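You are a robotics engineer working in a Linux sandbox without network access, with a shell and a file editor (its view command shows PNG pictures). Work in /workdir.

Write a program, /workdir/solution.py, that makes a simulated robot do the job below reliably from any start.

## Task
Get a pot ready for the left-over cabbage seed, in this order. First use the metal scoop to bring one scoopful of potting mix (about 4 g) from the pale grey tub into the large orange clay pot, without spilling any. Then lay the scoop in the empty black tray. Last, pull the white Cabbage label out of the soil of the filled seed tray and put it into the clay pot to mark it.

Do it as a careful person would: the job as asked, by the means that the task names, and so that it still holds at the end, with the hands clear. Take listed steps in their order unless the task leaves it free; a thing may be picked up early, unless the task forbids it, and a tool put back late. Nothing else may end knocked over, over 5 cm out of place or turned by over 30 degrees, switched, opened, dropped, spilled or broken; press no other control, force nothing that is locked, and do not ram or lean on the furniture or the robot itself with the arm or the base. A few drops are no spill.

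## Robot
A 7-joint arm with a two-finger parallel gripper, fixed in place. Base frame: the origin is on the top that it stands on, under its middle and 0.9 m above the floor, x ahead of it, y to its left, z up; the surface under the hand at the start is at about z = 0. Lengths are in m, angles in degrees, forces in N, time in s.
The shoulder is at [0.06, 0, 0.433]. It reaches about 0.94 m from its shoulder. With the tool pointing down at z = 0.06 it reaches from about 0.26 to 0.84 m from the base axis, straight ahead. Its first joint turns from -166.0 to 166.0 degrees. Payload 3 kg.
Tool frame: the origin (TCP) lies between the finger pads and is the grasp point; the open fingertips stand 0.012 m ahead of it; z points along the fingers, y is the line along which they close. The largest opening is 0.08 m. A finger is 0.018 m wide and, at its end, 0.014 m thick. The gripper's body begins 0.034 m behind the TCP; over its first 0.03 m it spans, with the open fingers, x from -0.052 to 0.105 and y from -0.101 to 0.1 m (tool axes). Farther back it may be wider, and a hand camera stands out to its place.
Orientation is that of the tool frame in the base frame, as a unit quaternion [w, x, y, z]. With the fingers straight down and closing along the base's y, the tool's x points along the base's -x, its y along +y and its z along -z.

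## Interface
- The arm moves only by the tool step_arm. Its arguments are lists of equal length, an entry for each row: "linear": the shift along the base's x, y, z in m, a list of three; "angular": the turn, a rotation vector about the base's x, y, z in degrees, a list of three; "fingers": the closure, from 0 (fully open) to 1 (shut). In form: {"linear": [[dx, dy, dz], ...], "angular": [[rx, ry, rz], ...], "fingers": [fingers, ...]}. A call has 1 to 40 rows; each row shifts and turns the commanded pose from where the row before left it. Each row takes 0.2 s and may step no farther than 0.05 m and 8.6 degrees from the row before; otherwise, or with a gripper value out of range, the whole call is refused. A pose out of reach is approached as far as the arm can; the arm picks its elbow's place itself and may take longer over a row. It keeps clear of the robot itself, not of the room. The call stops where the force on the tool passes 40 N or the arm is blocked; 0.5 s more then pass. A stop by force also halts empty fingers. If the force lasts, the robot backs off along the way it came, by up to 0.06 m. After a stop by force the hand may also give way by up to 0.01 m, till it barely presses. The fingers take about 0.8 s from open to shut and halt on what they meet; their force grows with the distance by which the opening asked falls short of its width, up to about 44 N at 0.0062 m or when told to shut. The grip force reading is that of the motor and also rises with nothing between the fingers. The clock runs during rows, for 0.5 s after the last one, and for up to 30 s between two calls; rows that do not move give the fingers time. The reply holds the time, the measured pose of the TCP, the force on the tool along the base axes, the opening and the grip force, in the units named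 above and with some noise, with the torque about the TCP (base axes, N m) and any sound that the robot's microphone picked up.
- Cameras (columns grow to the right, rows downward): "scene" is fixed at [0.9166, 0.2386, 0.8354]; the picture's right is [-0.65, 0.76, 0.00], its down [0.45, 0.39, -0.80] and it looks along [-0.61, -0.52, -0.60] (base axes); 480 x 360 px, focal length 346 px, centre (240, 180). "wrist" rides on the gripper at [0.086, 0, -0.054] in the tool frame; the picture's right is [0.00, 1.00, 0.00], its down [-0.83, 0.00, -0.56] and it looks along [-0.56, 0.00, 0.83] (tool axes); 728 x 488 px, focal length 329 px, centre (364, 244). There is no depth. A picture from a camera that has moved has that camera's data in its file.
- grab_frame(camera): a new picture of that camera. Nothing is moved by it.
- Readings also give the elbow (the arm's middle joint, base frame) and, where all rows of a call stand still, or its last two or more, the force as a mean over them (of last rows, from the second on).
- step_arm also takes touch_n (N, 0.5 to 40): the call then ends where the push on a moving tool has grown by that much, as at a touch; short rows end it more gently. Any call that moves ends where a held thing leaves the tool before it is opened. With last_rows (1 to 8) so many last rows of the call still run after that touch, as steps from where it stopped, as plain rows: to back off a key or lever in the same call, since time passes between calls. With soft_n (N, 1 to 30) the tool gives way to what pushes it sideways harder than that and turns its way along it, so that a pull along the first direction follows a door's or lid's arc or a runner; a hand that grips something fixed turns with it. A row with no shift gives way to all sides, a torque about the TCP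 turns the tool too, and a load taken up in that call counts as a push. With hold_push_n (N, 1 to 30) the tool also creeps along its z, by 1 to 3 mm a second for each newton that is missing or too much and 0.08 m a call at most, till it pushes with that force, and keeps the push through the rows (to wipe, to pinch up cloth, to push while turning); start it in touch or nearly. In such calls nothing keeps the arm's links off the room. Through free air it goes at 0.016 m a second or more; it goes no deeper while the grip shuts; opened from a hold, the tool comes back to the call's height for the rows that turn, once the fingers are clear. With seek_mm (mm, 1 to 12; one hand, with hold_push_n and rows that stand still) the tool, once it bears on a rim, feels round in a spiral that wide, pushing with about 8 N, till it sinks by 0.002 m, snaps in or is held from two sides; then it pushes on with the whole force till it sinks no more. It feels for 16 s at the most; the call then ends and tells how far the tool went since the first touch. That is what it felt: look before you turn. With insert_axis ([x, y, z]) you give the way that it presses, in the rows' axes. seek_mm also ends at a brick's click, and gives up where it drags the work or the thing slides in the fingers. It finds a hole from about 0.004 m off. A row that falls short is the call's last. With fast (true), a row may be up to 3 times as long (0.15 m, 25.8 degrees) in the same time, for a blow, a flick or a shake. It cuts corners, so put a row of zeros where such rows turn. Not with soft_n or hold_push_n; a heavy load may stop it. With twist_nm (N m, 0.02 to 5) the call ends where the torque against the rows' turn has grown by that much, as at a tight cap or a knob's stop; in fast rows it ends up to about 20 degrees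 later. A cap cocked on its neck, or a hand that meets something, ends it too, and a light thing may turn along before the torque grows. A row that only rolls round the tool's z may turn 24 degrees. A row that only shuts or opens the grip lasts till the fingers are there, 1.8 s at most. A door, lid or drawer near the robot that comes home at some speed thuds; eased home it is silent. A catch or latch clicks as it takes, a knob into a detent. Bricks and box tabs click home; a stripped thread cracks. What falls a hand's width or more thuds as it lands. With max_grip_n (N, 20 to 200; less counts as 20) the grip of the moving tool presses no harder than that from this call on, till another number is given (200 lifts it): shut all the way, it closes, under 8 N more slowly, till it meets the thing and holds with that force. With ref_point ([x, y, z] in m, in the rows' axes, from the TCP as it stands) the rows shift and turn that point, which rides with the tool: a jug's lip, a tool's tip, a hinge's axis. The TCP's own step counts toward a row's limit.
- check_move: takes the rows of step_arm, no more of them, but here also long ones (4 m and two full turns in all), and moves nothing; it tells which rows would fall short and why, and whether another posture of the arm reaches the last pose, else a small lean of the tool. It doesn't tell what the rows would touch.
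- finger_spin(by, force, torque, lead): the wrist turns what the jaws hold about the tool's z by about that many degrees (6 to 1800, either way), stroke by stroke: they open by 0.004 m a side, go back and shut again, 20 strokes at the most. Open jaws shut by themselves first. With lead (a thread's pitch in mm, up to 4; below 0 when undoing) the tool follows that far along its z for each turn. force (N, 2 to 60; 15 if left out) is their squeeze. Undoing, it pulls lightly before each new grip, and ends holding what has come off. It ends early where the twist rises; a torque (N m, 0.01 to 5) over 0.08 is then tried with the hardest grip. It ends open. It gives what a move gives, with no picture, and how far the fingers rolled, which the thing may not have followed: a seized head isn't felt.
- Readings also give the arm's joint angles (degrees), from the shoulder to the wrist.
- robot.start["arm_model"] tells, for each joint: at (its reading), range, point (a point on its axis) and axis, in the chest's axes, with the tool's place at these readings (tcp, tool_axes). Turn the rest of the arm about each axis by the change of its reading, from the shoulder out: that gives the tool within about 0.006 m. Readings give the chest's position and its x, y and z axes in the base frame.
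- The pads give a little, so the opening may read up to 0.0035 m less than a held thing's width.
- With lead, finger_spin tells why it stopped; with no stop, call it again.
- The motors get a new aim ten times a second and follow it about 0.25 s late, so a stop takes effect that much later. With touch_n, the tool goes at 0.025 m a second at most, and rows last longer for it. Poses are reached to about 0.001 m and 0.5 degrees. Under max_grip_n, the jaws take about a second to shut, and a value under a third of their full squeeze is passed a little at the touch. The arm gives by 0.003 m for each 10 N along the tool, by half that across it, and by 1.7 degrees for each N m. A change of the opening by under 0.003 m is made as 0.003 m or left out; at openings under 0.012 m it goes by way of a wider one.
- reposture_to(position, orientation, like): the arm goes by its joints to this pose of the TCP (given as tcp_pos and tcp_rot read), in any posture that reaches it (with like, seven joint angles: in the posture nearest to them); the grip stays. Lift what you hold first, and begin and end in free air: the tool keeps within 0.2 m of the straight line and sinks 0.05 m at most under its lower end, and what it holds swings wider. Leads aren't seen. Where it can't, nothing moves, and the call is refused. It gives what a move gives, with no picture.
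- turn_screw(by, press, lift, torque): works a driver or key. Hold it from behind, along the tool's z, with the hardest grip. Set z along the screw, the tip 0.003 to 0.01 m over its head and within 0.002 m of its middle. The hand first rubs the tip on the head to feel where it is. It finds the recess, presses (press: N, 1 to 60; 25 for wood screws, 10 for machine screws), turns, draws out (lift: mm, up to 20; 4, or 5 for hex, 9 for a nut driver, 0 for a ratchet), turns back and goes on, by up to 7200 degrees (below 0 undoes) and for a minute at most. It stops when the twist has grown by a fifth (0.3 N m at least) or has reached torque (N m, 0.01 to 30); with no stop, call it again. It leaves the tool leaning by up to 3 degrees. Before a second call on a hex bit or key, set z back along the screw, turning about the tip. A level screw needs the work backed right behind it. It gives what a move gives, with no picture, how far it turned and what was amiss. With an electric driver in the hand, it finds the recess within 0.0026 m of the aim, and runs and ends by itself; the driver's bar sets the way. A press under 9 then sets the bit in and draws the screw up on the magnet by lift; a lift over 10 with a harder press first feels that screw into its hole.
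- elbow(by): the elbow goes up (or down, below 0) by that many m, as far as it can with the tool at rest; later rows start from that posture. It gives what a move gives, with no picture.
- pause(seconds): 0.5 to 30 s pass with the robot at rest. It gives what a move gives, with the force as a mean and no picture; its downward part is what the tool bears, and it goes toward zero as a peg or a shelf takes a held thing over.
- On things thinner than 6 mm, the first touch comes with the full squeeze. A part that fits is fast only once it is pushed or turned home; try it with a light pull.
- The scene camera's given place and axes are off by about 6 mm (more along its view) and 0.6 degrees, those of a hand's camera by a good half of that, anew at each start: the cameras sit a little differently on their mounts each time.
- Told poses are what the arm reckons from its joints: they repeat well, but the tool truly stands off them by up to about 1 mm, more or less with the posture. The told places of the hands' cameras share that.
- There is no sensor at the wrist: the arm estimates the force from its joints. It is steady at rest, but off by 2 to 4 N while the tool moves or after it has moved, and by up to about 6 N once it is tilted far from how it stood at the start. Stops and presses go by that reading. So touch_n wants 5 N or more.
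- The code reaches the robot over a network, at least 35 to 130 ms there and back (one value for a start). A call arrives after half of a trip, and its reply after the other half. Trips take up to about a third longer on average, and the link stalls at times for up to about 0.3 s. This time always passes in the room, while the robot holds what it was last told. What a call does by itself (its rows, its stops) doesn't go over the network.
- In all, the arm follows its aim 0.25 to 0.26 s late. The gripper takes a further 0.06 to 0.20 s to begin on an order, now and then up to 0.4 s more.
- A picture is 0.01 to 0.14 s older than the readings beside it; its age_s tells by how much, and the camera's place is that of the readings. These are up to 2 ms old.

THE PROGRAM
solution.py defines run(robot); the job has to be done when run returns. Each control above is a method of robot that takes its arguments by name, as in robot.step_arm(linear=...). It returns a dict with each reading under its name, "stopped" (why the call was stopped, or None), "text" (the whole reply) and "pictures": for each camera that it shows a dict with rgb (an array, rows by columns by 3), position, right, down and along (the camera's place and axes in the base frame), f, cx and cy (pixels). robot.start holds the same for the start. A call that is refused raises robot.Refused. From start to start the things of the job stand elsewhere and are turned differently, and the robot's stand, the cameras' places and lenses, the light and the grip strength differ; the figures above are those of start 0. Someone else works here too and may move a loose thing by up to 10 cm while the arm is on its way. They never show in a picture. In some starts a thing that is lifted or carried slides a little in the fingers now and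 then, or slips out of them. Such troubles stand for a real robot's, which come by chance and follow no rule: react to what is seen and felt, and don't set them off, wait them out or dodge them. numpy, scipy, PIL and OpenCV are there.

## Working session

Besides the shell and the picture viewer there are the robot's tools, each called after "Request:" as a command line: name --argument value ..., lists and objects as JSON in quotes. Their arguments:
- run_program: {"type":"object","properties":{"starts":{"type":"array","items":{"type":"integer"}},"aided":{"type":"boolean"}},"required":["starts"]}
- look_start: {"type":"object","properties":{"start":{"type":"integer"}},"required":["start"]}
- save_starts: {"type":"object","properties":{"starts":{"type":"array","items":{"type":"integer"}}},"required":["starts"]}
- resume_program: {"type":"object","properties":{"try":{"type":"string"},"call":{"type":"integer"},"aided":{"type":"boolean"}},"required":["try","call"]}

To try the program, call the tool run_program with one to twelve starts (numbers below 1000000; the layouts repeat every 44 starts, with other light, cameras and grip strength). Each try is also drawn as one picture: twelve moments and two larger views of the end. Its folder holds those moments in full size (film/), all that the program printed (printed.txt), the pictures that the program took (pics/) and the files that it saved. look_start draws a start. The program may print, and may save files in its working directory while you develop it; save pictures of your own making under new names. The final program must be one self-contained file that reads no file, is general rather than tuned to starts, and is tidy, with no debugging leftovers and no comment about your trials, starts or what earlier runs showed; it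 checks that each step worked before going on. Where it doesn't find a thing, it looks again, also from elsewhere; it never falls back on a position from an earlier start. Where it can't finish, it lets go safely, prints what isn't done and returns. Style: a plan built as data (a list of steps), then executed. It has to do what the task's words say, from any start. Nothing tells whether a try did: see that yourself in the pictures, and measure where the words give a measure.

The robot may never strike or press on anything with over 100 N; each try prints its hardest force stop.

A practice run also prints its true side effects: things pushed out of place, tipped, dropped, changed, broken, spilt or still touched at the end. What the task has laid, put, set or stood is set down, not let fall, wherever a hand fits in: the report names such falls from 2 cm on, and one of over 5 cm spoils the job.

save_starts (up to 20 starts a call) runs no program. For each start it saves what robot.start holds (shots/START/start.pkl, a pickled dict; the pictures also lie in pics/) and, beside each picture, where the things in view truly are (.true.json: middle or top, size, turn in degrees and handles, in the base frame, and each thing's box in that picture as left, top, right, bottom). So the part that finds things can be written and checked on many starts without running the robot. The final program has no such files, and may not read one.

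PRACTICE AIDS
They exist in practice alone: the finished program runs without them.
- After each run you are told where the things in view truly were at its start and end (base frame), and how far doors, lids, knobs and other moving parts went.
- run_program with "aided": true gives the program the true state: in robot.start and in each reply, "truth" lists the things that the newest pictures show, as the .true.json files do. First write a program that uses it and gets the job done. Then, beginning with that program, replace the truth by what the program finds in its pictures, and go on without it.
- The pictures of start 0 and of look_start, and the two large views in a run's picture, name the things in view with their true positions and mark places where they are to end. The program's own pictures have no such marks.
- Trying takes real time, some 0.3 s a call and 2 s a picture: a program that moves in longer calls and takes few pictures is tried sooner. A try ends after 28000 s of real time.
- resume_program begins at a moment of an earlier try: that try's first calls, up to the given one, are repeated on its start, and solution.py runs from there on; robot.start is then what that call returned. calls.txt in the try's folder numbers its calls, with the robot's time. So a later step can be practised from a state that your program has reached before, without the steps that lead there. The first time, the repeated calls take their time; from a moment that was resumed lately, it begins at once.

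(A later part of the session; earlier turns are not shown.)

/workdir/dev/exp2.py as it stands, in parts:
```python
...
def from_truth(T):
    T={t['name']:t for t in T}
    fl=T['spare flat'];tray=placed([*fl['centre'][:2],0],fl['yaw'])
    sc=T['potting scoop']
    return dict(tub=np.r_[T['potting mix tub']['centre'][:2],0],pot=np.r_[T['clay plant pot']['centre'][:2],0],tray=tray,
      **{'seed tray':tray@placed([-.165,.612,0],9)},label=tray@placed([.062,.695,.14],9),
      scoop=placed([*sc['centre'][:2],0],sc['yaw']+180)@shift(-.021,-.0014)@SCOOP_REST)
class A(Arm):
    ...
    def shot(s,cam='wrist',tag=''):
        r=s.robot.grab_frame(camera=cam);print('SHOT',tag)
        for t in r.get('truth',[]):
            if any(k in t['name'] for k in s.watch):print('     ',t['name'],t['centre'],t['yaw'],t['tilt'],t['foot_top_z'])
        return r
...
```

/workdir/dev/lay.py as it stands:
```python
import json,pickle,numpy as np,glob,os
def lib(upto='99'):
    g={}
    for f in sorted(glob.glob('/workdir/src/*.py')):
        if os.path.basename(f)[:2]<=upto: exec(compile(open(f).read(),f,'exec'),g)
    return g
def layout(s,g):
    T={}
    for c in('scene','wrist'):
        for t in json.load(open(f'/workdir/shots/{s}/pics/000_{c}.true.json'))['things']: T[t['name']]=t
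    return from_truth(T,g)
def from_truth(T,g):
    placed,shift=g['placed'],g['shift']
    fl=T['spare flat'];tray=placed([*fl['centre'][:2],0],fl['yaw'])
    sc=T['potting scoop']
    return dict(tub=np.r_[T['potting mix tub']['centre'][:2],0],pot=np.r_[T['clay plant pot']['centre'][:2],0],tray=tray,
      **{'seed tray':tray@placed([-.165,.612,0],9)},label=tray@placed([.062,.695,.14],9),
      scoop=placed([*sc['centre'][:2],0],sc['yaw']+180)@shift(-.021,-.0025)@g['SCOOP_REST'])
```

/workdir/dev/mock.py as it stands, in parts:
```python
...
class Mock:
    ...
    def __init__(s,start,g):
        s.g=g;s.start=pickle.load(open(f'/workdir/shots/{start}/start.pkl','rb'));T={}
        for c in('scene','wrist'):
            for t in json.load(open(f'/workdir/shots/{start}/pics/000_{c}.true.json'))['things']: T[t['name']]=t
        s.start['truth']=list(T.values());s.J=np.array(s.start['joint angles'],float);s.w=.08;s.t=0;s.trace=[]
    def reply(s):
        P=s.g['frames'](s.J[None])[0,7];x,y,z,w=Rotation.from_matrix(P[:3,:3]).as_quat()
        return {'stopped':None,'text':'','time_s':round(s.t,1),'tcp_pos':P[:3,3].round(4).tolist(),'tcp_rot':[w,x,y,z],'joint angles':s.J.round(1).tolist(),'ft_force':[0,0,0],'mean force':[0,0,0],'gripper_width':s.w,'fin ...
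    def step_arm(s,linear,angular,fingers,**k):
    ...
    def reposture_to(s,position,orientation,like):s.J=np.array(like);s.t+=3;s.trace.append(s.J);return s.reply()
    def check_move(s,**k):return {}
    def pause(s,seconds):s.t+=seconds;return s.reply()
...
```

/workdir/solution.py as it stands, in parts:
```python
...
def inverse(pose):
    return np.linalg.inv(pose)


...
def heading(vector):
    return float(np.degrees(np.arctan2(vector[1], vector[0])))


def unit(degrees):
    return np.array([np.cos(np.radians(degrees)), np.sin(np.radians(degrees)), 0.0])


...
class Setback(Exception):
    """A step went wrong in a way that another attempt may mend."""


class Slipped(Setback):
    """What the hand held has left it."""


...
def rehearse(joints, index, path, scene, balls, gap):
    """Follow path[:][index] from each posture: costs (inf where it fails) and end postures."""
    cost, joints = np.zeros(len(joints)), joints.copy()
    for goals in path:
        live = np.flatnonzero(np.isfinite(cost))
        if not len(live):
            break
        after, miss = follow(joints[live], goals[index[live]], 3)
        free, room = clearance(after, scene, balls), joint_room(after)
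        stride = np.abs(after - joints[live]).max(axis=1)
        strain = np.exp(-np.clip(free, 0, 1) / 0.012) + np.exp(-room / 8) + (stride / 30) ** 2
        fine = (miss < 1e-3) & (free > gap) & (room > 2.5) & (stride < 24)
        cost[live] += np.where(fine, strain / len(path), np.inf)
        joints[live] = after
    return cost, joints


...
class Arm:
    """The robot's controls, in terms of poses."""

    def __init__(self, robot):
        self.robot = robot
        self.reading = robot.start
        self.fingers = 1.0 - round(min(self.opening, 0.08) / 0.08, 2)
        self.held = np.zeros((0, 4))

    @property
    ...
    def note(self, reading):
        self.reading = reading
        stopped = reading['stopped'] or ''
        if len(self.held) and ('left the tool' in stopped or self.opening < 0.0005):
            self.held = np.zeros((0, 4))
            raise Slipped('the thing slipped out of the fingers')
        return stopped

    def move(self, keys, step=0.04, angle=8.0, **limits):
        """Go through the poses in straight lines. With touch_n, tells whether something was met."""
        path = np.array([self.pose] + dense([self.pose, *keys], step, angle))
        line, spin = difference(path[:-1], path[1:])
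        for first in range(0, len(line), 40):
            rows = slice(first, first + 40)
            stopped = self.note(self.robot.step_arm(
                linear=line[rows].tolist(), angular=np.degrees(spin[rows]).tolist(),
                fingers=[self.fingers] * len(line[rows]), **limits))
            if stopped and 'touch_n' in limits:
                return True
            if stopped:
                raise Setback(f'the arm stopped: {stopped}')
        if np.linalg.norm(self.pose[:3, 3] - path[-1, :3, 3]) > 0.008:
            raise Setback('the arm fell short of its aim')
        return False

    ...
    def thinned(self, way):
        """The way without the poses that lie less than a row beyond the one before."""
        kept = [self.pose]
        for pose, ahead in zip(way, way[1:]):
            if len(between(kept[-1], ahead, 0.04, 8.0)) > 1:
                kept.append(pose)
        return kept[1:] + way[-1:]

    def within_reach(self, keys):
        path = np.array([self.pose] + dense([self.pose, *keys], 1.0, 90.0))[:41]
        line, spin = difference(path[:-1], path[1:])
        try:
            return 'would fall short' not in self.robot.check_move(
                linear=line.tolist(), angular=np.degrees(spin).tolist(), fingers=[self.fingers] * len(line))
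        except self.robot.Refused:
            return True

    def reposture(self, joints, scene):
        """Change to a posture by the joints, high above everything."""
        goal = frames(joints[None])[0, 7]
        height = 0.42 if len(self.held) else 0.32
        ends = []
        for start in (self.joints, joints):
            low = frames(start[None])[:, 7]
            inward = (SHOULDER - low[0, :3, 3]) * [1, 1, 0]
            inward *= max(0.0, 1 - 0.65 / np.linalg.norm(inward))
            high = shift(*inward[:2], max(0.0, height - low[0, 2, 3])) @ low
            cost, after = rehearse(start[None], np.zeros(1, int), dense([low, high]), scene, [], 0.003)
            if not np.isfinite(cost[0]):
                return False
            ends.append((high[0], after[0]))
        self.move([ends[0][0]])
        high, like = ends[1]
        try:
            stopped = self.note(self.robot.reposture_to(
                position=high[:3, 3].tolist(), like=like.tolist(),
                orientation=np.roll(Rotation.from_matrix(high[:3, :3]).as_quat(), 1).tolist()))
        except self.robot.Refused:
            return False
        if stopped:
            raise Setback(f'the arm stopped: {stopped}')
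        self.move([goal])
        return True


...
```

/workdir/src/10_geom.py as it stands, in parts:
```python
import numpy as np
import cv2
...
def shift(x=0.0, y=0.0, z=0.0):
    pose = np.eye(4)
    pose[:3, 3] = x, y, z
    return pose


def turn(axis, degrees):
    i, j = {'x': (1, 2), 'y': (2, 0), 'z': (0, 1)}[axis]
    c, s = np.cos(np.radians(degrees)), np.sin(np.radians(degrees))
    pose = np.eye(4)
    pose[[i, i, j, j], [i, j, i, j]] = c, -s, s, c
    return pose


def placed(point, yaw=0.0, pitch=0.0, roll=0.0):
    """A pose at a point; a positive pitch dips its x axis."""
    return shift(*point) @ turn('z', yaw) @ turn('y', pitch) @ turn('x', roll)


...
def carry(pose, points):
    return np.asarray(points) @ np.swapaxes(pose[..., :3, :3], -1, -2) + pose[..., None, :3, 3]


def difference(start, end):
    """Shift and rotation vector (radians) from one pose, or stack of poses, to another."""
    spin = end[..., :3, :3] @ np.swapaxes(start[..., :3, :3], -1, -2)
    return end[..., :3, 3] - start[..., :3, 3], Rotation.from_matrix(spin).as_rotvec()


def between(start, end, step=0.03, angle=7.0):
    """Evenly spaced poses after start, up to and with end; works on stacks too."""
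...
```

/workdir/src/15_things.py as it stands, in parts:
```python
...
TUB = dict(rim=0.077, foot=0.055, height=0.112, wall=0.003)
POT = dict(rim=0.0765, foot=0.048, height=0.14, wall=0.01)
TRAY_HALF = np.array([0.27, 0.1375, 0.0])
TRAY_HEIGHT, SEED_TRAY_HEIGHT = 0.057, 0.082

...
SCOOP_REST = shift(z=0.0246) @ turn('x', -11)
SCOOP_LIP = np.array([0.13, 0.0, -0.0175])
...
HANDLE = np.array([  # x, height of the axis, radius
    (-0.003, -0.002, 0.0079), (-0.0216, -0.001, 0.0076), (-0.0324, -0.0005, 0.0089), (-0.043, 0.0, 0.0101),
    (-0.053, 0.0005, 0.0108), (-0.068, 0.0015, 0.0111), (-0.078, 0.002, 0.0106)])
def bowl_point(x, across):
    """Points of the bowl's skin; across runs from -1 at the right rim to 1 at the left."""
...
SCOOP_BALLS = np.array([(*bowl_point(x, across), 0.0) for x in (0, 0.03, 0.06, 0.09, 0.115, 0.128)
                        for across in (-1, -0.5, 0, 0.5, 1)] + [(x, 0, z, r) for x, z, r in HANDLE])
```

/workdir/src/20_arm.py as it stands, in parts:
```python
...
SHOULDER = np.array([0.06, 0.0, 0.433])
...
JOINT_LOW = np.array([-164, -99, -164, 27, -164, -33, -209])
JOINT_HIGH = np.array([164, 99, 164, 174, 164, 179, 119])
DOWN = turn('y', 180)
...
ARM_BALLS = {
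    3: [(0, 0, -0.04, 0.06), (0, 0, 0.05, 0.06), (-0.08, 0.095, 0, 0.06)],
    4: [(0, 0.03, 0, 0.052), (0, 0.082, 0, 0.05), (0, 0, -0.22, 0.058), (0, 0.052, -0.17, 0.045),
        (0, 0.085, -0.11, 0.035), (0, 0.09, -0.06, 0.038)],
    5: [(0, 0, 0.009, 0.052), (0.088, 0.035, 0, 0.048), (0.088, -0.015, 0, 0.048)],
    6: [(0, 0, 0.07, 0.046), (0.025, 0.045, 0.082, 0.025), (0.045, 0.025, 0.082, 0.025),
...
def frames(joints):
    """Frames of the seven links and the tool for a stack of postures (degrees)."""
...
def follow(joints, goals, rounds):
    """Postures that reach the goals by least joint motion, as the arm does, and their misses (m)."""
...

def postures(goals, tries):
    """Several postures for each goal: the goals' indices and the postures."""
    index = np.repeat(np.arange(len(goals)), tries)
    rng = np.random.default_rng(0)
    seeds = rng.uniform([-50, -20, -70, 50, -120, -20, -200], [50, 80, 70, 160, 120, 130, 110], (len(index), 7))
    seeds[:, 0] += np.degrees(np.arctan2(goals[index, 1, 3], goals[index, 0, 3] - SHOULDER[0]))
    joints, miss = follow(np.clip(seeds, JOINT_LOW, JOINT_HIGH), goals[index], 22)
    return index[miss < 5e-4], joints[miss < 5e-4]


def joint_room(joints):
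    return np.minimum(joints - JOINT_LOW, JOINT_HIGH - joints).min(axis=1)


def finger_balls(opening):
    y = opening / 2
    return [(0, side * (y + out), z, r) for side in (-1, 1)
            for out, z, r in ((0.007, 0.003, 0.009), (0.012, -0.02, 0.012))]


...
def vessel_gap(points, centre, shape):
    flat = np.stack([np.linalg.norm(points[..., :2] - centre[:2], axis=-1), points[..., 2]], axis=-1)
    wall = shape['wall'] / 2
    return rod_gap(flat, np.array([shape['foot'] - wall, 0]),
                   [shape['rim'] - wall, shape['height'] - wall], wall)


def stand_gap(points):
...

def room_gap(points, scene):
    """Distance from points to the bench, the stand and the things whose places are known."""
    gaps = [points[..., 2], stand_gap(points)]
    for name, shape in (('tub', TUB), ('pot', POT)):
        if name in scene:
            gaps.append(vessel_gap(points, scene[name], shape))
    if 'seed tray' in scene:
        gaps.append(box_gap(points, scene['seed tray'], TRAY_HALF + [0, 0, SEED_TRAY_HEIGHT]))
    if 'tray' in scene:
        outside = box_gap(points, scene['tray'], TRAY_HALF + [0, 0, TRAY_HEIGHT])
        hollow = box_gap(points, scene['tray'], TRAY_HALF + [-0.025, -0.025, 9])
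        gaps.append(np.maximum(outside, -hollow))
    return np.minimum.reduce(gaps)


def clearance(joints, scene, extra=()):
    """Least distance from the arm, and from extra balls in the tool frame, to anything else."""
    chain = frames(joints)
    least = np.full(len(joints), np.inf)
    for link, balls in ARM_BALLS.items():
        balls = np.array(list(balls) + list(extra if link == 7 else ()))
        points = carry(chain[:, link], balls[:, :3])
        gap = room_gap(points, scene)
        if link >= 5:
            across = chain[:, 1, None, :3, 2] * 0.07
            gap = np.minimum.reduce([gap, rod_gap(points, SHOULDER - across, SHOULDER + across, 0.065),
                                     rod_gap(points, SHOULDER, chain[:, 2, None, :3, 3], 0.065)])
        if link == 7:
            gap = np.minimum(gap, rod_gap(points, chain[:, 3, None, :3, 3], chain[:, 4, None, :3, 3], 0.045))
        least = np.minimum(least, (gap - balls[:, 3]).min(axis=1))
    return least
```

View /workdir/pics/m.png

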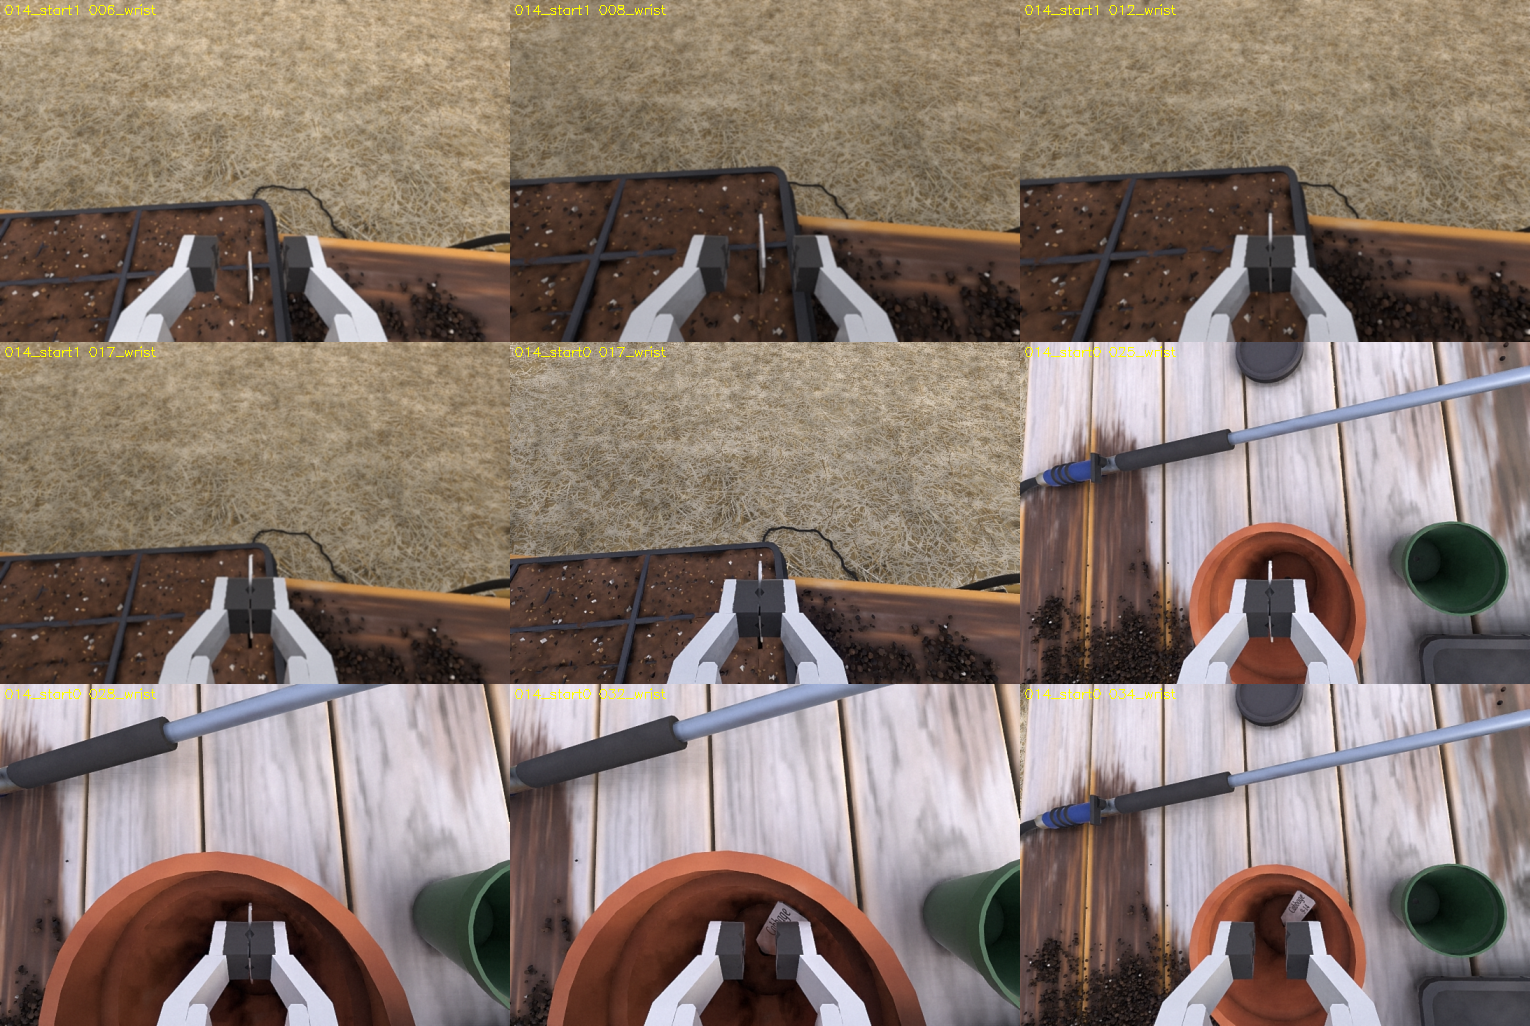

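View /workdir/runs/014_start1/film.png

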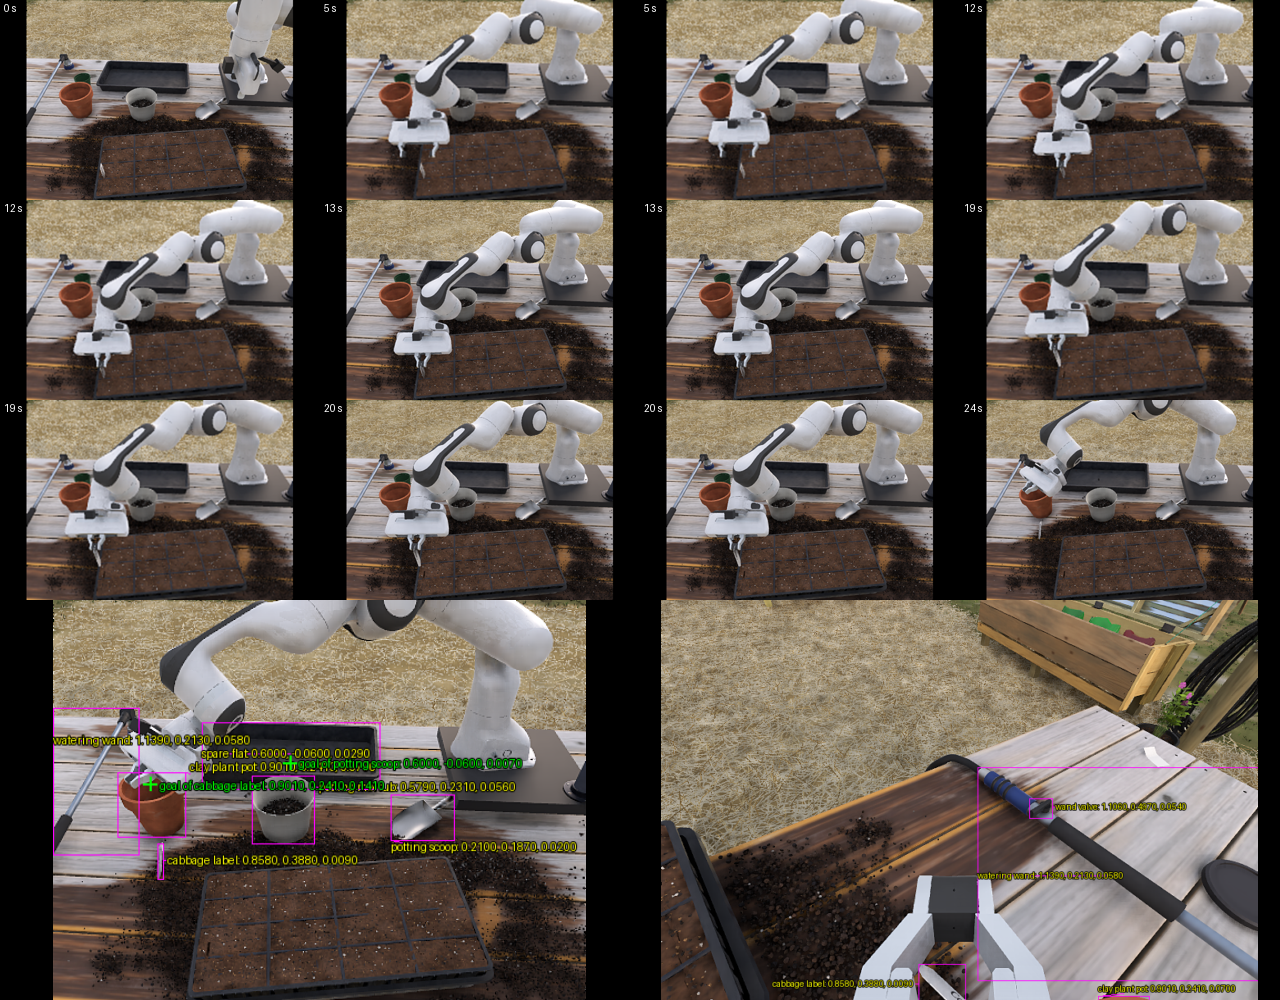

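```bash
cd /workdir && python - <<'E'
import re
s=open('src/20_arm.py').read()
old=s[s.index('def postures('):s.index('def joint_room')]
new='''def postures(goals, tries, near):
    """Several postures for each goal, one of them sought from near: the goals' indices and the postures."""
    index = np.repeat(np.arange(len(goals)), tries)
    rng = np.random.default_rng(0)
    seeds = rng.uniform([-50, -20, -70, 50, -120, -20, -200], [50, 80, 70, 160, 120, 130, 110], (len(index), 7))
    seeds[:, 0] += np.degrees(np.arctan2(goals[index, 1, 3], goals[index, 0, 3] - SHOULDER[0]))
    seeds[::tries] = near
    joints, miss = follow(np.clip(seeds, JOINT_LOW, JOINT_HIGH), goals[index], 22)
    return index[miss < 5e-4], joints[miss < 5e-4]


'''
open('src/20_arm.py','w').write(s.replace(old,new))
E
cat > src/30_motion.py <<'E'
# ---------------------------------------------------------------- planning and moving

class Setback(Exception):
    """A step went wrong in a way that another attempt may mend."""


class Slipped(Setback):
    """What the hand held has left it."""


def dense(keys, step=0.04, angle=8.0):
    return [pose for start, end in zip(keys, keys[1:]) for pose in between(start, end, step, angle)]


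def rows_along(path):
    """How many rows at full stride it takes to follow path[:][i]."""
    steps = [difference(start, end) for start, end in zip(path, path[1:])]
    return sum(np.maximum(np.linalg.norm(line, axis=-1) / 0.04, np.linalg.norm(spin, axis=-1) / 0.14)
               for line, spin in steps)


def rehearse(joints, index, path, scene, balls, gap):
    """Follow path[:][index] from each posture: costs (inf where it fails) and end postures."""
    cost, joints = np.zeros(len(joints)), joints.copy()
    for goals in path:
        live = np.flatnonzero(np.isfinite(cost))
        if not len(live):
            break
        after, miss = follow(joints[live], goals[index[live]], 3)
        free, room = clearance(after, scene, balls), joint_room(after)
        stride = np.abs(after - joints[live]).max(axis=1)
        strain = np.exp(-np.clip(free, 0, 1) / 0.012) + np.exp(-room / 8) + (stride / 30) ** 2
        fine = (miss < 1e-3) & (free > gap) & (room > 2.5) & (stride < 24)
        cost[live] += np.where(fine, strain / len(path), np.inf)
        joints[live] = after
    return cost, joints


def cheapest(cost, count):
    return np.argsort(cost)[:min(count, np.isfinite(cost).sum())]


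@dataclass
class Moves:
    """Alternative moves: number i goes through keys[:][i]. Balls are what rides with the tool."""
    keys: list
    prices: np.ndarray = 0.0
    balls: list = ()
    gap: float = 0.003

    def __post_init__(self):
        self.keys = np.array(self.keys)
        self.prices = np.broadcast_to(self.prices, self.keys.shape[1])

    def __getitem__(self, i):
        return list(self.keys[:, i])

    def cost_from(self, joints, index, scene):
        cost, after = rehearse(joints, index, dense([self.keys[0], *self.keys]), scene, self.balls, self.gap)
        return cost + self.prices[index], after

    def options(self, scene, near, tries):
        """Postures at the first key from which the move can be made: number, posture, cost, end posture."""
        tool = np.array(ARM_BALLS[7] + list(self.balls))
        free = (room_gap(carry(self.keys, tool[:, :3]), scene) - tool[:, 3]).min(axis=(0, 2))
        fit = np.flatnonzero(free > self.gap)
        if not len(fit):
            return fit, np.zeros((0, 7)), np.zeros(0), np.zeros((0, 7))
        index, joints = postures(self.keys[0, fit], max(3, tries // len(fit)), near)
        cost, after = self.cost_from(joints, fit[index], scene)
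        best = cheapest(cost, len(cost))
        return fit[index[best]], joints[best], cost[best], after[best]

    def onward(self, joints, scene):
        """Costs, by posture and move, of going straight to the move and making it."""
        source, index = np.divmod(np.arange(len(joints) * len(self.prices)), len(self.prices))
        link = [frames(joints)[source, 7], self.keys[0, index]]
        cost, there = rehearse(joints[source], np.arange(len(index)), dense(link), scene, self.balls, self.gap)
        live = np.isfinite(cost)
        cost[live] += self.cost_from(there[live], index[live], scene)[0]
        return (cost + rows_along(link) / 150).reshape(len(joints), -1)


class Arm:
    """The robot's controls, in terms of poses."""

    def __init__(self, robot):
        self.robot = robot
        self.reading = robot.start
        self.aim = self.pose
        self.fingers = 1.0 - round(min(self.opening, 0.08) / 0.08, 2)
        self.held = []

    @property
    def pose(self):
        pose = shift(*self.reading['tcp_pos'])
        pose[:3, :3] = Rotation.from_quat(np.roll(self.reading['tcp_rot'], -1)).as_matrix()
        return pose

    @property
    def joints(self):
        return np.array(self.reading['joint angles'], float)

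    @property
    def opening(self):
        return self.reading['gripper_width']

    def note(self, reading):
        self.reading = reading
        stopped = reading['stopped'] or ''
        if stopped or 'is now the measured' in reading['text']:
            self.aim = self.pose
        if self.held and ('left the tool' in stopped or self.opening < 0.0003):
            self.held = []
            raise Slipped('it slipped out of the fingers')
        return stopped

    def rows(self, path):
        line, spin = difference(np.array([self.aim] + path[:-1]), np.array(path))
        return dict(linear=line.tolist(), angular=np.degrees(spin).tolist(), fingers=[self.fingers] * len(path))

    def move(self, keys, step=0.04, angle=8.0, **limits):
        """Go through the poses in straight lines. With touch_n, tells whether something was met."""
        path = dense([self.aim, *keys], step, angle)
        for first in range(0, len(path), 40):
            part = path[first:first + 40]
            rows, self.aim = self.rows(part), part[-1]
            stopped = self.note(self.robot.step_arm(**rows, **limits))
            if stopped and 'touch_n' in limits:
                return True
            if stopped:
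                raise Setback(f'the arm stopped: {stopped}')
        if np.linalg.norm(self.pose[:3, 3] - path[-1][:3, 3]) > 0.012:
            raise Setback('the arm fell short of its aim')
        return False

    def open(self, width):
        self.held = []
        self.set_fingers(1.0 - width / 0.08)

    def set_fingers(self, closure):
        self.fingers = closure
        self.note(self.robot.step_arm(**self.rows([self.aim])))

    def wait(self, seconds):
        self.note(self.robot.pause(seconds=seconds))

    def choose(self, moves, scene):
        """The cheapest of the moves that can be gone to in a straight line, or None."""
        for best in cheapest(moves.onward(self.joints[None], scene)[0], 4):
            if self.within_reach(moves[best]):
                return best
        return None

    def approach(self, moves, scene, then=None, tries=900):
        """Choose a move that leaves one of then possible, and travel to its first pose. Gives its number."""
        index, goals, cost, _ = moves.options(scene, self.joints, tries)
        best = cheapest(cost + np.linalg.norm(goals - self.joints, axis=1) / 800, 120)
        index, goals = index[best], goals[best]
        for arch in (0.0, 0.15) if len(index) else ():
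            way = self.ways(goals, arch)
            balls = finger_balls(self.opening) + self.held
            gap = min(0.02, clearance(self.joints[None], scene, balls)[0] - 0.002)
            cost, there = rehearse(np.tile(self.joints, (len(goals), 1)), np.arange(len(goals)), way, scene, balls, gap)
            own, after = moves.cost_from(there, index, scene)
            cost = cost / 2 + own + rows_along([self.aim] + way) / (80 if self.held else 150)
            for best in self.ranked(cost, after, then, scene):
                travel = self.thinned([poses[best] for poses in way])
                if self.within_reach(travel + moves[index[best]][1:]):
                    self.move(travel)
                    return index[best]
        cost, after = moves.cost_from(goals, index, scene)
        for best in self.ranked(cost, after, then, scene):
            if self.reposture(goals[best], scene):
                return index[best]
        raise Setback('no way was found for the arm')

    @staticmethod
    def ranked(cost, after, then, scene):
        best = cheapest(cost, 24)
        if then is not None and len(best):
            best = best[cheapest(cost[best] + then.onward(after[best], scene).min(axis=1), 24)]
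        return best[:5]

    def ways(self, goals, arch):
        """The tool's poses while the joints go straight to each posture, raised by an arch."""
        count = int(np.ceil(np.abs(goals - self.joints).max() / 10)) + 3
        return [shift(z=arch * np.sin(np.pi * part)) @ frames(self.joints + (goals - self.joints) * part)[:, 7]
                for part in np.linspace(0, 1, count)[1:]]

    def thinned(self, way):
        """The way without the poses that lie less than a row beyond the one before."""
        kept = [self.aim]
        for pose, ahead in zip(way, way[1:]):
            if rows_along([kept[-1], ahead]) > 1:
                kept.append(pose)
        return kept[1:] + way[-1:]

    def within_reach(self, keys):
        try:
            return 'would fall short' not in self.robot.check_move(**self.rows(dense([self.aim, *keys], 1, 90)[:40]))
        except self.robot.Refused:
            return True

    def reposture(self, joints, scene):
        """Change to a posture by the joints, high above everything."""
        goal = frames(joints[None])[0, 7]
        height = 0.42 if self.held else 0.32
        ends = []
        for start in (self.joints, joints):
            low = frames(start[None])[:, 7]
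            inward = (SHOULDER - low[0, :3, 3]) * [1, 1, 0]
            inward *= max(0.0, 1 - 0.65 / np.linalg.norm(inward))
            high = shift(*inward[:2], max(0.0, height - low[0, 2, 3])) @ low
            cost, after = rehearse(start[None], np.zeros(1, int), dense([low, high]), scene, [], 0.003)
            if not np.isfinite(cost[0]):
                return False
            ends.append((high[0], after[0]))
        self.move([ends[0][0]])
        high, like = ends[1]
        try:
            reading = self.robot.reposture_to(
                position=high[:3, 3].tolist(), like=like.tolist(),
                orientation=np.roll(Rotation.from_matrix(high[:3, :3]).as_quat(), 1).tolist())
        except self.robot.Refused:
            return False
        self.aim = high
        stopped = self.note(reading)
        if stopped:
            raise Setback(f'the arm stopped: {stopped}')
        self.move([goal])
        return True


E
sed -i 's/^import numpy as np$/from dataclasses import dataclass\nfrom itertools import product\n\nimport cv2\nimport numpy as np/; 0,/^import cv2$/{/^import cv2$/d}' src/10_geom.py; head -12 src/10_geom.py
cat > dev/t2.py <<'E'
from lay import *
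g=lib('30');globals().update(g)
def lipp(x,z,p,roll=0): return placed([x,0,z],0,p)@shift(*-SCOOP_LIP)@turn('x',roll)
B=np.array([(*bowl_point(x,a),0) for x in np.linspace(0,.13,27) for a in np.linspace(-1,1,13)]+[(x,0,z,r) for x,z,r in HANDLE])
def chk(path,shape,H=0):
    P=[lipp(k[0],k[1]+H,*k[2:]) for k in path]
    print([round(1e3*min((vessel_gap(carry(p,B[:,:3]),np.zeros(3),shape)-B[:,3]).min() for p in [a]+between(a,b,.005,2))) for a,b in zip(P,P[1:])])
z=.033
chk([(0,.17,55),(0,.06,62),(0.003,z,60),(.035,z,48),(.035,.08,42),(.025,.14,25),(.02,.17,-5),(.02,.22,-32)],TUB)
for sh in(POT,TUB):
  chk([(0,.05,-10),(0,.01,18),(0,-.005,35),(.015,-.018,50),(.015,-.018,50,70),(.015,-.018,50,140),(.015,.05,50,140)],sh,sh['height'])
  chk([(0,.05,-10),(0,.01,18),(0,-.005,35),(.015,-.012,45,30),(.02,-.012,45,70),(.02,-.012,45,140),(.02,.05,45,140)],sh,sh['height'])
E
cd dev; python t2.py
```

```text
from dataclasses import dataclass
from itertools import product

import cv2
import numpy as np
from scipy.optimize import least_squares
from scipy.spatial.transform import Rotation


# ---------------------------------------------------------------- poses (4 x 4 matrices)

def shift(x=0.0, y=0.0, z=0.0):
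[35, 22, 17, 17, 28, 43, 36]
[25, 25, 30, 29, 26, 26]
[25, 25, 30, 30, 27, 27]
[27, 27, 33, 35, 33, 33]
[27, 27, 33, 35, 32, 32]
```

```bash
cd /workdir && python - <<'E'
s=open('src/15_things.py').read()
s=s.replace("TRAY_HEIGHT, SEED_TRAY_HEIGHT = 0.057, 0.082","TRAY_FLOOR, TRAY_HEIGHT, SEED_TRAY_HEIGHT = 0.006, 0.057, 0.082")
s=s.rstrip('\n')+'''
SCOOP_MIDDLE = shift(0.02)

# The label's frame lies in the middle of its top edge: x out of its face, z along it and up.
LABEL_TOP = 0.14
LABEL_BALLS = np.array([(0, y, z, 0.001) for y in (-0.012, 0.012) for z in np.linspace(0, -0.1, 6)])


'''
open('src/15_things.py','w').write(s)
E
cat > src/60_moves.py <<'E'
# ---------------------------------------------------------------- grips and paths

def lifted(poses, *heights):
    return [shift(z=height) @ poses for height in heights]


def riding(balls, grip):
    """A held thing's balls in the tool frame; a grip is the tool's pose in the thing's frame."""
    return np.column_stack([carry(inverse(grip), balls[:, :3]), balls[:, 3]]).tolist()


def handle_grip(back, lean, roll, flip):
    return shift(-back, 0, 0.001) @ turn('x', roll) @ turn('y', -lean) @ turn('z', flip) @ DOWN


def working_grips():
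    """Grips from behind, in which the hand's camera looks into the bowl."""
    choices = list(product((0.05, 0.043), (57, 53), (0, -11, 11, -22, 22)))
    return (np.array([handle_grip(back, lean, roll, 180) for back, lean, roll in choices]),
            np.array([(0.05 - back) * 20 + (57 - lean) / 20 + abs(roll) / 80 for back, lean, roll in choices]))


def fetching_grips():
    """Any grip that serves to move the scoop: on its handle, or on a wall of its bowl."""
    handle = [(handle_grip(back, lean, roll, flip), back + abs(lean) / 300) for back, lean, roll, flip
              in product((0.025, 0.045, 0.07), (-30, 0, 30), range(0, 360, 24), (0, 180))]
    walls = [(shift(*bowl_point(x, side * 0.75)) @ turn('x', -side * 30) @ turn('y', lean) @ turn('z', flip) @ DOWN, 1)
             for x, side, lean, flip in product((0.025, 0.06, 0.085), (-1, 1), (-35, 0, 35), (0, 180))]
    grips, prices = zip(*handle, *walls)
    return np.array(grips), np.array(prices)


def label_grips():
    """Pinches of the label's faces at a top corner; a slight skew gains reach."""
    choices = list(product((-1, 1), range(10, 91, 10), (0, -3, 3, -6, 6, -9, 9), (0, 180), (0.004, 0.008, 0.012)))
    grips = [shift(0, -side * aside, aside / 2 - 0.01) @ turn('z', side * 90 + skew) @ turn('y', dip + 90)
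             @ turn('z', flip) for side, dip, skew, flip, aside in choices]
    return np.array(grips), np.array([(skew / 7) ** 2 + aside * 40 + (90 - dip) / 200
                                      for _, dip, skew, _, aside in choices])


# A path of the scoop lists, for its lip: the way ahead of a vessel's axis, the height, the pitch and the roll.
def digging_path(height):
    return [(0, 0.17, 55, 0), (0, 0.06, 62, 0), (0.003, height, 60, 0), (0.035, height, 48, 0),
            (0.035, 0.08, 42, 0), (0.025, 0.14, 25, 0), (0.02, 0.18, -5, 0), (0.02, 0.24, -32, 0), (0.02, 0.21, -10, 0)]


def pouring_path(shape, side):
    """The lip curls up and keeps mix back, so the scoop is rolled over as well as tipped."""
    path = [(0.01, 0.06, -10, 0), (0, 0.01, 18, 0), (0, -0.008, 35, 0), (0.012, -0.022, 47, 30),
            (0.015, -0.022, 47, 140), (0.015, 0.06, 47, 140)]
    return [(ahead, shape['height'] + height, pitch, side * roll) for ahead, height, pitch, roll in path]


def tool_path(path, centre, yaw, grip):
    return [placed(centre + unit(yaw) * ahead + [0, 0, height], yaw, pitch) @ shift(*-SCOOP_LIP) @ turn('x', roll) @ grip
            for ahead, height, pitch, roll in path]


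def scoop_moves(paths, centre, grip):
    """Each of the paths at a vessel, from every side that faces the robot; also their yaws."""
    choices = list(product(heading(centre - SHOULDER) + np.arange(-105, 106, 15), paths))
    keys = np.swapaxes([tool_path(path, centre, yaw, grip) for yaw, path in choices], 0, 1)
    return Moves(keys, 0.0, finger_balls(0.022), gap=0.008), choices


def pouring_moves(scene, name, grip):
    shape = TUB if name == 'tub' else POT
    return scoop_moves([pouring_path(shape, side) for side in (-1, 1)], scene[name], grip)


def scoop_room(poses, scene):
    """Distance from scoops in these poses to the things around them, the bench left aside."""
    points = carry(poses, SCOOP_BALLS[:, :3])
    return (things_gap(points, scene) - SCOOP_BALLS[:, 3]).min(axis=-1)


def grasping_moves(poses, grips, prices):
    tools = (poses[:, None] @ grips).reshape(-1, 4, 4)
    return Moves(lifted(tools, 0.11, 0.04, 0), np.tile(prices, len(poses)), finger_balls(0.044), gap=0.002)


def regrasp_places(scene, near):
    """Free places between the stand and the tub where the scoop can be given a working grip."""
    toward = heading(scene['tub'] - SHOULDER)
    poses = np.array([shift(SHOULDER[0]) @ turn('z', toward) @ placed((x, y, 0), yaw) @ inverse(SCOOP_MIDDLE) @ SCOOP_REST
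                      for x, y, yaw in product(np.arange(0.15, 0.56, 0.05), np.arange(-0.2, 0.21, 0.05), range(0, 360, 20))])
    poses = poses[(scoop_room(poses, scene) > 0.03) & (things_gap(poses[:, :3, 3] + [0, 0, 0.06], scene) > 0.05)]
    moves = grasping_moves(poses, working_grips()[0][:1], [0.0])
    index, _, cost, _ = moves.options(scene, near, 2500)
    first = np.sort(np.unique(index, return_index=True)[1])
    return poses[index[first]], cost[first]


def fetching_moves(scene, near):
    """Take the scoop any way that suits and set it down for a working grip; also the grips and places."""
    scoop = scene['scoop']
    grips, prices = fetching_grips()
    index, _, cost, _ = grasping_moves(scoop[None], grips, prices).options(scene, near, 900)
    first = np.sort(np.unique(index, return_index=True)[1])[:30]
    grips, prices = grips[index[first]], cost[first]
    places, costs = regrasp_places(scene, near)
    costs = costs + rows_along([scoop, places]) / 60
    routes = []
    for place, cost in [(places[i], costs[i]) for i in cheapest(costs, 60)]:
        for lift in (0.015, 0.15):
            route = [shift(z=lift) @ scoop, shift(z=lift) @ place]
            if scoop_room(np.array(dense(route)), scene).min() > min(0.012, scoop_room(scoop, scene) - 0.002):
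                routes.append((route + [shift(z=0.002) @ place], cost + lift * 5))
                break
    routes = sorted(routes, key=lambda route: route[1])[:24]
    if not routes or not len(grips):
        raise Setback('there is no way to move the scoop into reach')
    choices = [(grip, route, price + cost) for (grip, price), (route, cost) in product(zip(grips, prices), routes)]
    keys = [lifted(scoop @ grip, 0.11, 0.04, 0) + [pose @ grip for pose in route] + lifted(route[-1] @ grip, 0.1)
            for grip, route, _ in choices]
    return Moves(np.swapaxes(keys, 0, 1), np.array([choice[2] for choice in choices]), finger_balls(0.04), 0.002), choices


def laying_moves(scene, grip):
    poses = np.array([scene['tray'] @ placed((x, y, TRAY_FLOOR), yaw) @ inverse(SCOOP_MIDDLE) @ SCOOP_REST
                      for x, y, yaw in product(np.linspace(-0.12, 0.12, 7), (-0.03, 0, 0.03), range(0, 360, 15))])
    room = scoop_room(poses, scene)
    poses, room = poses[room > 0.02], room[room > 0.02]
    return Moves(lifted(poses @ grip, 0.12, 0.03, 0.002), np.exp(-room / 0.025), finger_balls(0.04), gap=0.002)


def planting_moves(scene, grip):
    """The label as deep in the pot as the hand allows."""
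    choices = list(product(np.arange(0.06, 0.125, 0.008), range(0, 360, 20), (0, -15, 15, -30, 30), (0, -20, 20)))
    tools = np.array([placed(scene['pot'] + [0, 0, height], yaw, pitch, roll) @ shift(z=0.05) @ grip
                      for height, yaw, roll, pitch in choices])
    return Moves(lifted(tools, 0.11, 0), np.array([choice[0] * 40 for choice in choices]),
                 finger_balls(0.014) + riding(LABEL_BALLS, grip), gap=0.005)


E
python - <<'E'
s=open('/workdir/src/20_arm.py').read()
s=s.replace('''def room_gap(points, scene):
    """Distance from points to the bench, the stand and the things whose places are known."""
    gaps = [points[..., 2], stand_gap(points)]''','''def things_gap(points, scene):
    """Distance from points to the stand and the things whose places are known."""
    gaps = [stand_gap(points)]''')
s=s.replace('''def clearance(''','''def room_gap(points, scene):
    return np.minimum(points[..., 2], things_gap(points, scene))


def clearance(''')
open('/workdir/src/20_arm.py','w').write(s)
E
cat > dev/run7.py <<'E'
import time
def run(robot,N=1):
    a=A(robot);a.watch=('mix','scoop','label');sc=from_truth(robot.start['truth']);t0=time.process_time()
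    def tick(n):print('##',n,'cpu %.1f'%(time.process_time()-t0),'t',a.reading['time_s'],a.joints)
    G,pr=working_grips();M=grasping_moves(sc['scoop'][None],G,pr)
    if not len(M.options(sc,a.joints,900)[0]):
        F,ch=fetching_moves(sc,a.joints);tick('fetchplan');i=a.approach(F,sc);k=F[i];a.open(.04);a.shot();a.move(k[1:3],.02);a.set_fingers(1.);a.held=riding(SCOOP_BALLS,ch[i][0])
        a.move(k[3:6],.025,6);a.open(.04);a.move(k[6:]);sc['scoop']=shift(z=-.002)@ch[i][1][-1];tick('fetched lift %.3f price %.2f'%(k[3][2,3]-k[2][2,3],ch[i][2]))
        r=a.shot()
        if 'truth' in r:sc['scoop']=from_truth([t for t in robot.start['truth'] if t['name']!='potting scoop']+[t for t in r['truth'] if t['name']=='potting scoop'])['scoop']
        M=grasping_moves(sc['scoop'][None],G,pr)
    i=a.approach(M,sc);g=G[i];a.open(.044);a.shot();a.move(M[i][1:],.02);a.set_fingers(1.);a.held=riding(SCOOP_BALLS,g);a.move(M[i][:1]);a.shot();tick('taken %d'%i)
    for n,z in enumerate(DEPTHS):
        D,ch=scoop_moves([digging_path(z)],sc['tub'],g);P=pouring_moves(sc,'pot',g)[0]
        i=a.approach(D,sc,then=P);k=D[i];a.move(k[1:2]);a.move(k[2:5],.006,2);a.move(k[5:8],.015,4);a.wait(.5);a.shot(tag='count');a.move(k[8:],.03,6);tick('dug')
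        if n<len(DEPTHS)-1:
            B=pouring_moves(sc,'tub',g)[0];i=a.choose(B,sc);k=B[i];a.move(k[:1],.025,5);a.move(k[1:5],.012,5);a.move(k[5:]);a.shot(tag='empty');tick('dumped')
    i=a.choose(P,sc);k=P[i];a.move(k[:1],.025,5);a.shot();a.move(k[1:4],.008,3);a.shot();a.move(k[4:5],.008,6);a.wait(.5);a.shot();a.move(k[5:]);a.shot();tick('poured')
    L=laying_moves(sc,g);i=a.approach(L,sc);k=L[i];a.shot();a.move(k[1:2]);a.move(k[2:],.008);a.shot();a.open(.04);a.move(k[:1]);a.shot();tick('laid')
    G,pr=label_grips();M=Moves(lifted(sc['label']@G,.06,.045,.03,.015,0),pr,finger_balls(.026))
    i=a.approach(M,sc);g=G[i];k=M[i];a.open(.026);a.shot();a.move(k[1:],.01);a.set_fingers(1.);a.held=riding(LABEL_BALLS,g);a.move(k[:1],.008);a.move(lifted(k[0],.02));tick('pulled %.2f'%pr[i])
    Q=planting_moves(sc,g);i=a.approach(Q,sc);k=Q[i];a.shot();a.move(k[1:],.015);a.open(.014);a.move(k[:1],.02);a.shot();tick('planted %.3f'%(Q.prices[i]/40))
DEPTHS=(.033,.033,.033)
E
cat > build.sh <<'E'
#!/bin/bash
cd /workdir; cat src/[1-6]*.py dev/exp2.py dev/$1.py > solution.py
E
chmod +x build.sh; ./build.sh run7; python dev/mock.py 0 1 27 | grep -v -e SHOT -e '^t '
```

```text
## taken 0 cpu 0.6 t 8.1 [-14.4  35.8  49.5 150.7 -69.1  83.7  -6.4]
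## dug cpu 2.2 t 23.9 [-22.9  47.5  16.5  93.5 -47.2 103.6 -20.5]
## dumped cpu 2.4 t 34.2 [ -49.3   45.2   41.1   89.9  -45.   127.8 -162.7]
## dug cpu 4.1 t 51.2 [-23.3  39.2  20.7 110.7 -55.7  95.7 -19.2]
## dumped cpu 4.2 t 61.5 [ -48.5   36.    41.6  105.2  -50.5  118.8 -168.7]
## dug cpu 5.9 t 78.5 [-21.4  30.6  21.5 126.9 -64.   87.  -17.8]
## poured cpu 6.1 t 94.8 [-16.2  54.5 -55.7  90.3 -59.2  21.2  89.3]
## laid cpu 6.4 t 105.5 [-72.8  44.8 -14.5 101.5   4.5  92.5 -22.1]
## pulled 0.96 cpu 6.8 t 118.7 [-44.8  70.5  10.7  51.1  68.7  35.3  78.1]
## planted 0.100 cpu 7.5 t 136.2 [ -63.4   53.    -7.7   76.4  -10.1   18.3 -120.1]
cpu 7.546931505203247
## fetchplan cpu 0.8 t 0.0 [ 6.940e+01 -2.200e+00  1.200e+00  1.256e+02  1.000e-01  5.660e+01
  7.060e+01]
## fetched lift 0.015 price 1.69 cpu 1.8 t 11.3 [ 28.   15.1  12.6 159.1  72.4  37.5 -20.2]
## taken 0 cpu 2.2 t 23.6 [ 64.   29.   31.  145.6 -65.4  74.6 -15.4]
## dug cpu 3.7 t 39.2 [ 56.5  49.3  -0.8  89.  -51.   91.6 -34.7]
## dumped cpu 3.9 t 49.5 [  34.7   47.1   21.    78.3  -54.5  119.6 -184.5]
## dug cpu 5.4 t 66.1 [ 58.9  29.   -0.4 127.2 -76.2  70.7 -25.3]
## dumped cpu 5.6 t 76.4 [  39.3   23.6   15.   117.   -65.9   92.  -187.4]
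## dug cpu 7.1 t 94.2 [ 74.   30.  -16.  127.6 -71.1  64.4 -26.9]
## poured cpu 7.3 t 109.3 [ 73.6  81.6 -75.2  83.8  14.1  14.8  42. ]
## laid cpu 7.6 t 119.0 [ 21.9  66.1 -37.3  73.   15.5 106.4 -39.3]
## pulled 1.35 cpu 7.9 t 132.6 [45.1 70.1 -9.1 51.2 85.7 47.9 74.1]
## planted 0.100 cpu 8.6 t 150.1 [  34.8   69.8  -35.4   54.1   26.3   33.6 -129.6]
cpu 8.569331884384155
## taken 0 cpu 0.5 t 8.9 [-54.   19.   13.3 163.8  69.3  52.9 -13.8]
## dug cpu 2.0 t 24.5 [-95.   42.4   9.3 102.9  44.6  85.8  31.2]
## dumped cpu 2.2 t 35.0 [-105.    17.5   22.9  128.4   67.    74.5 -114.7]
## dug cpu 3.0 t 49.6 [-29.7  34.1  16.1 119.4 -65.7  86.1 -22.6]
## dumped cpu 3.2 t 60.1 [ -51.6   29.9   33.6  111.4  -58.8  108.1 -178.6]
## dug cpu 4.9 t 77.5 [-22.9  33.2   9.  119.6 -63.   83.  -23.8]
## poured cpu 5.1 t 91.4 [ -50.2   35.7   16.3   94.4  -72.    95.7 -198.2]
## laid cpu 5.6 t 105.4 [-71.   45.4 -16.6 101.3   5.7  92.7 -23.1]
## pulled 0.96 cpu 6.0 t 118.6 [-42.8  70.2   6.4  51.   73.3  36.8  77.2]
## planted 0.084 cpu 6.7 t 135.9 [-40.2  43.2 -33.9  92.6  59.5  67.1  51.9]
cpu 6.741047620773315
```

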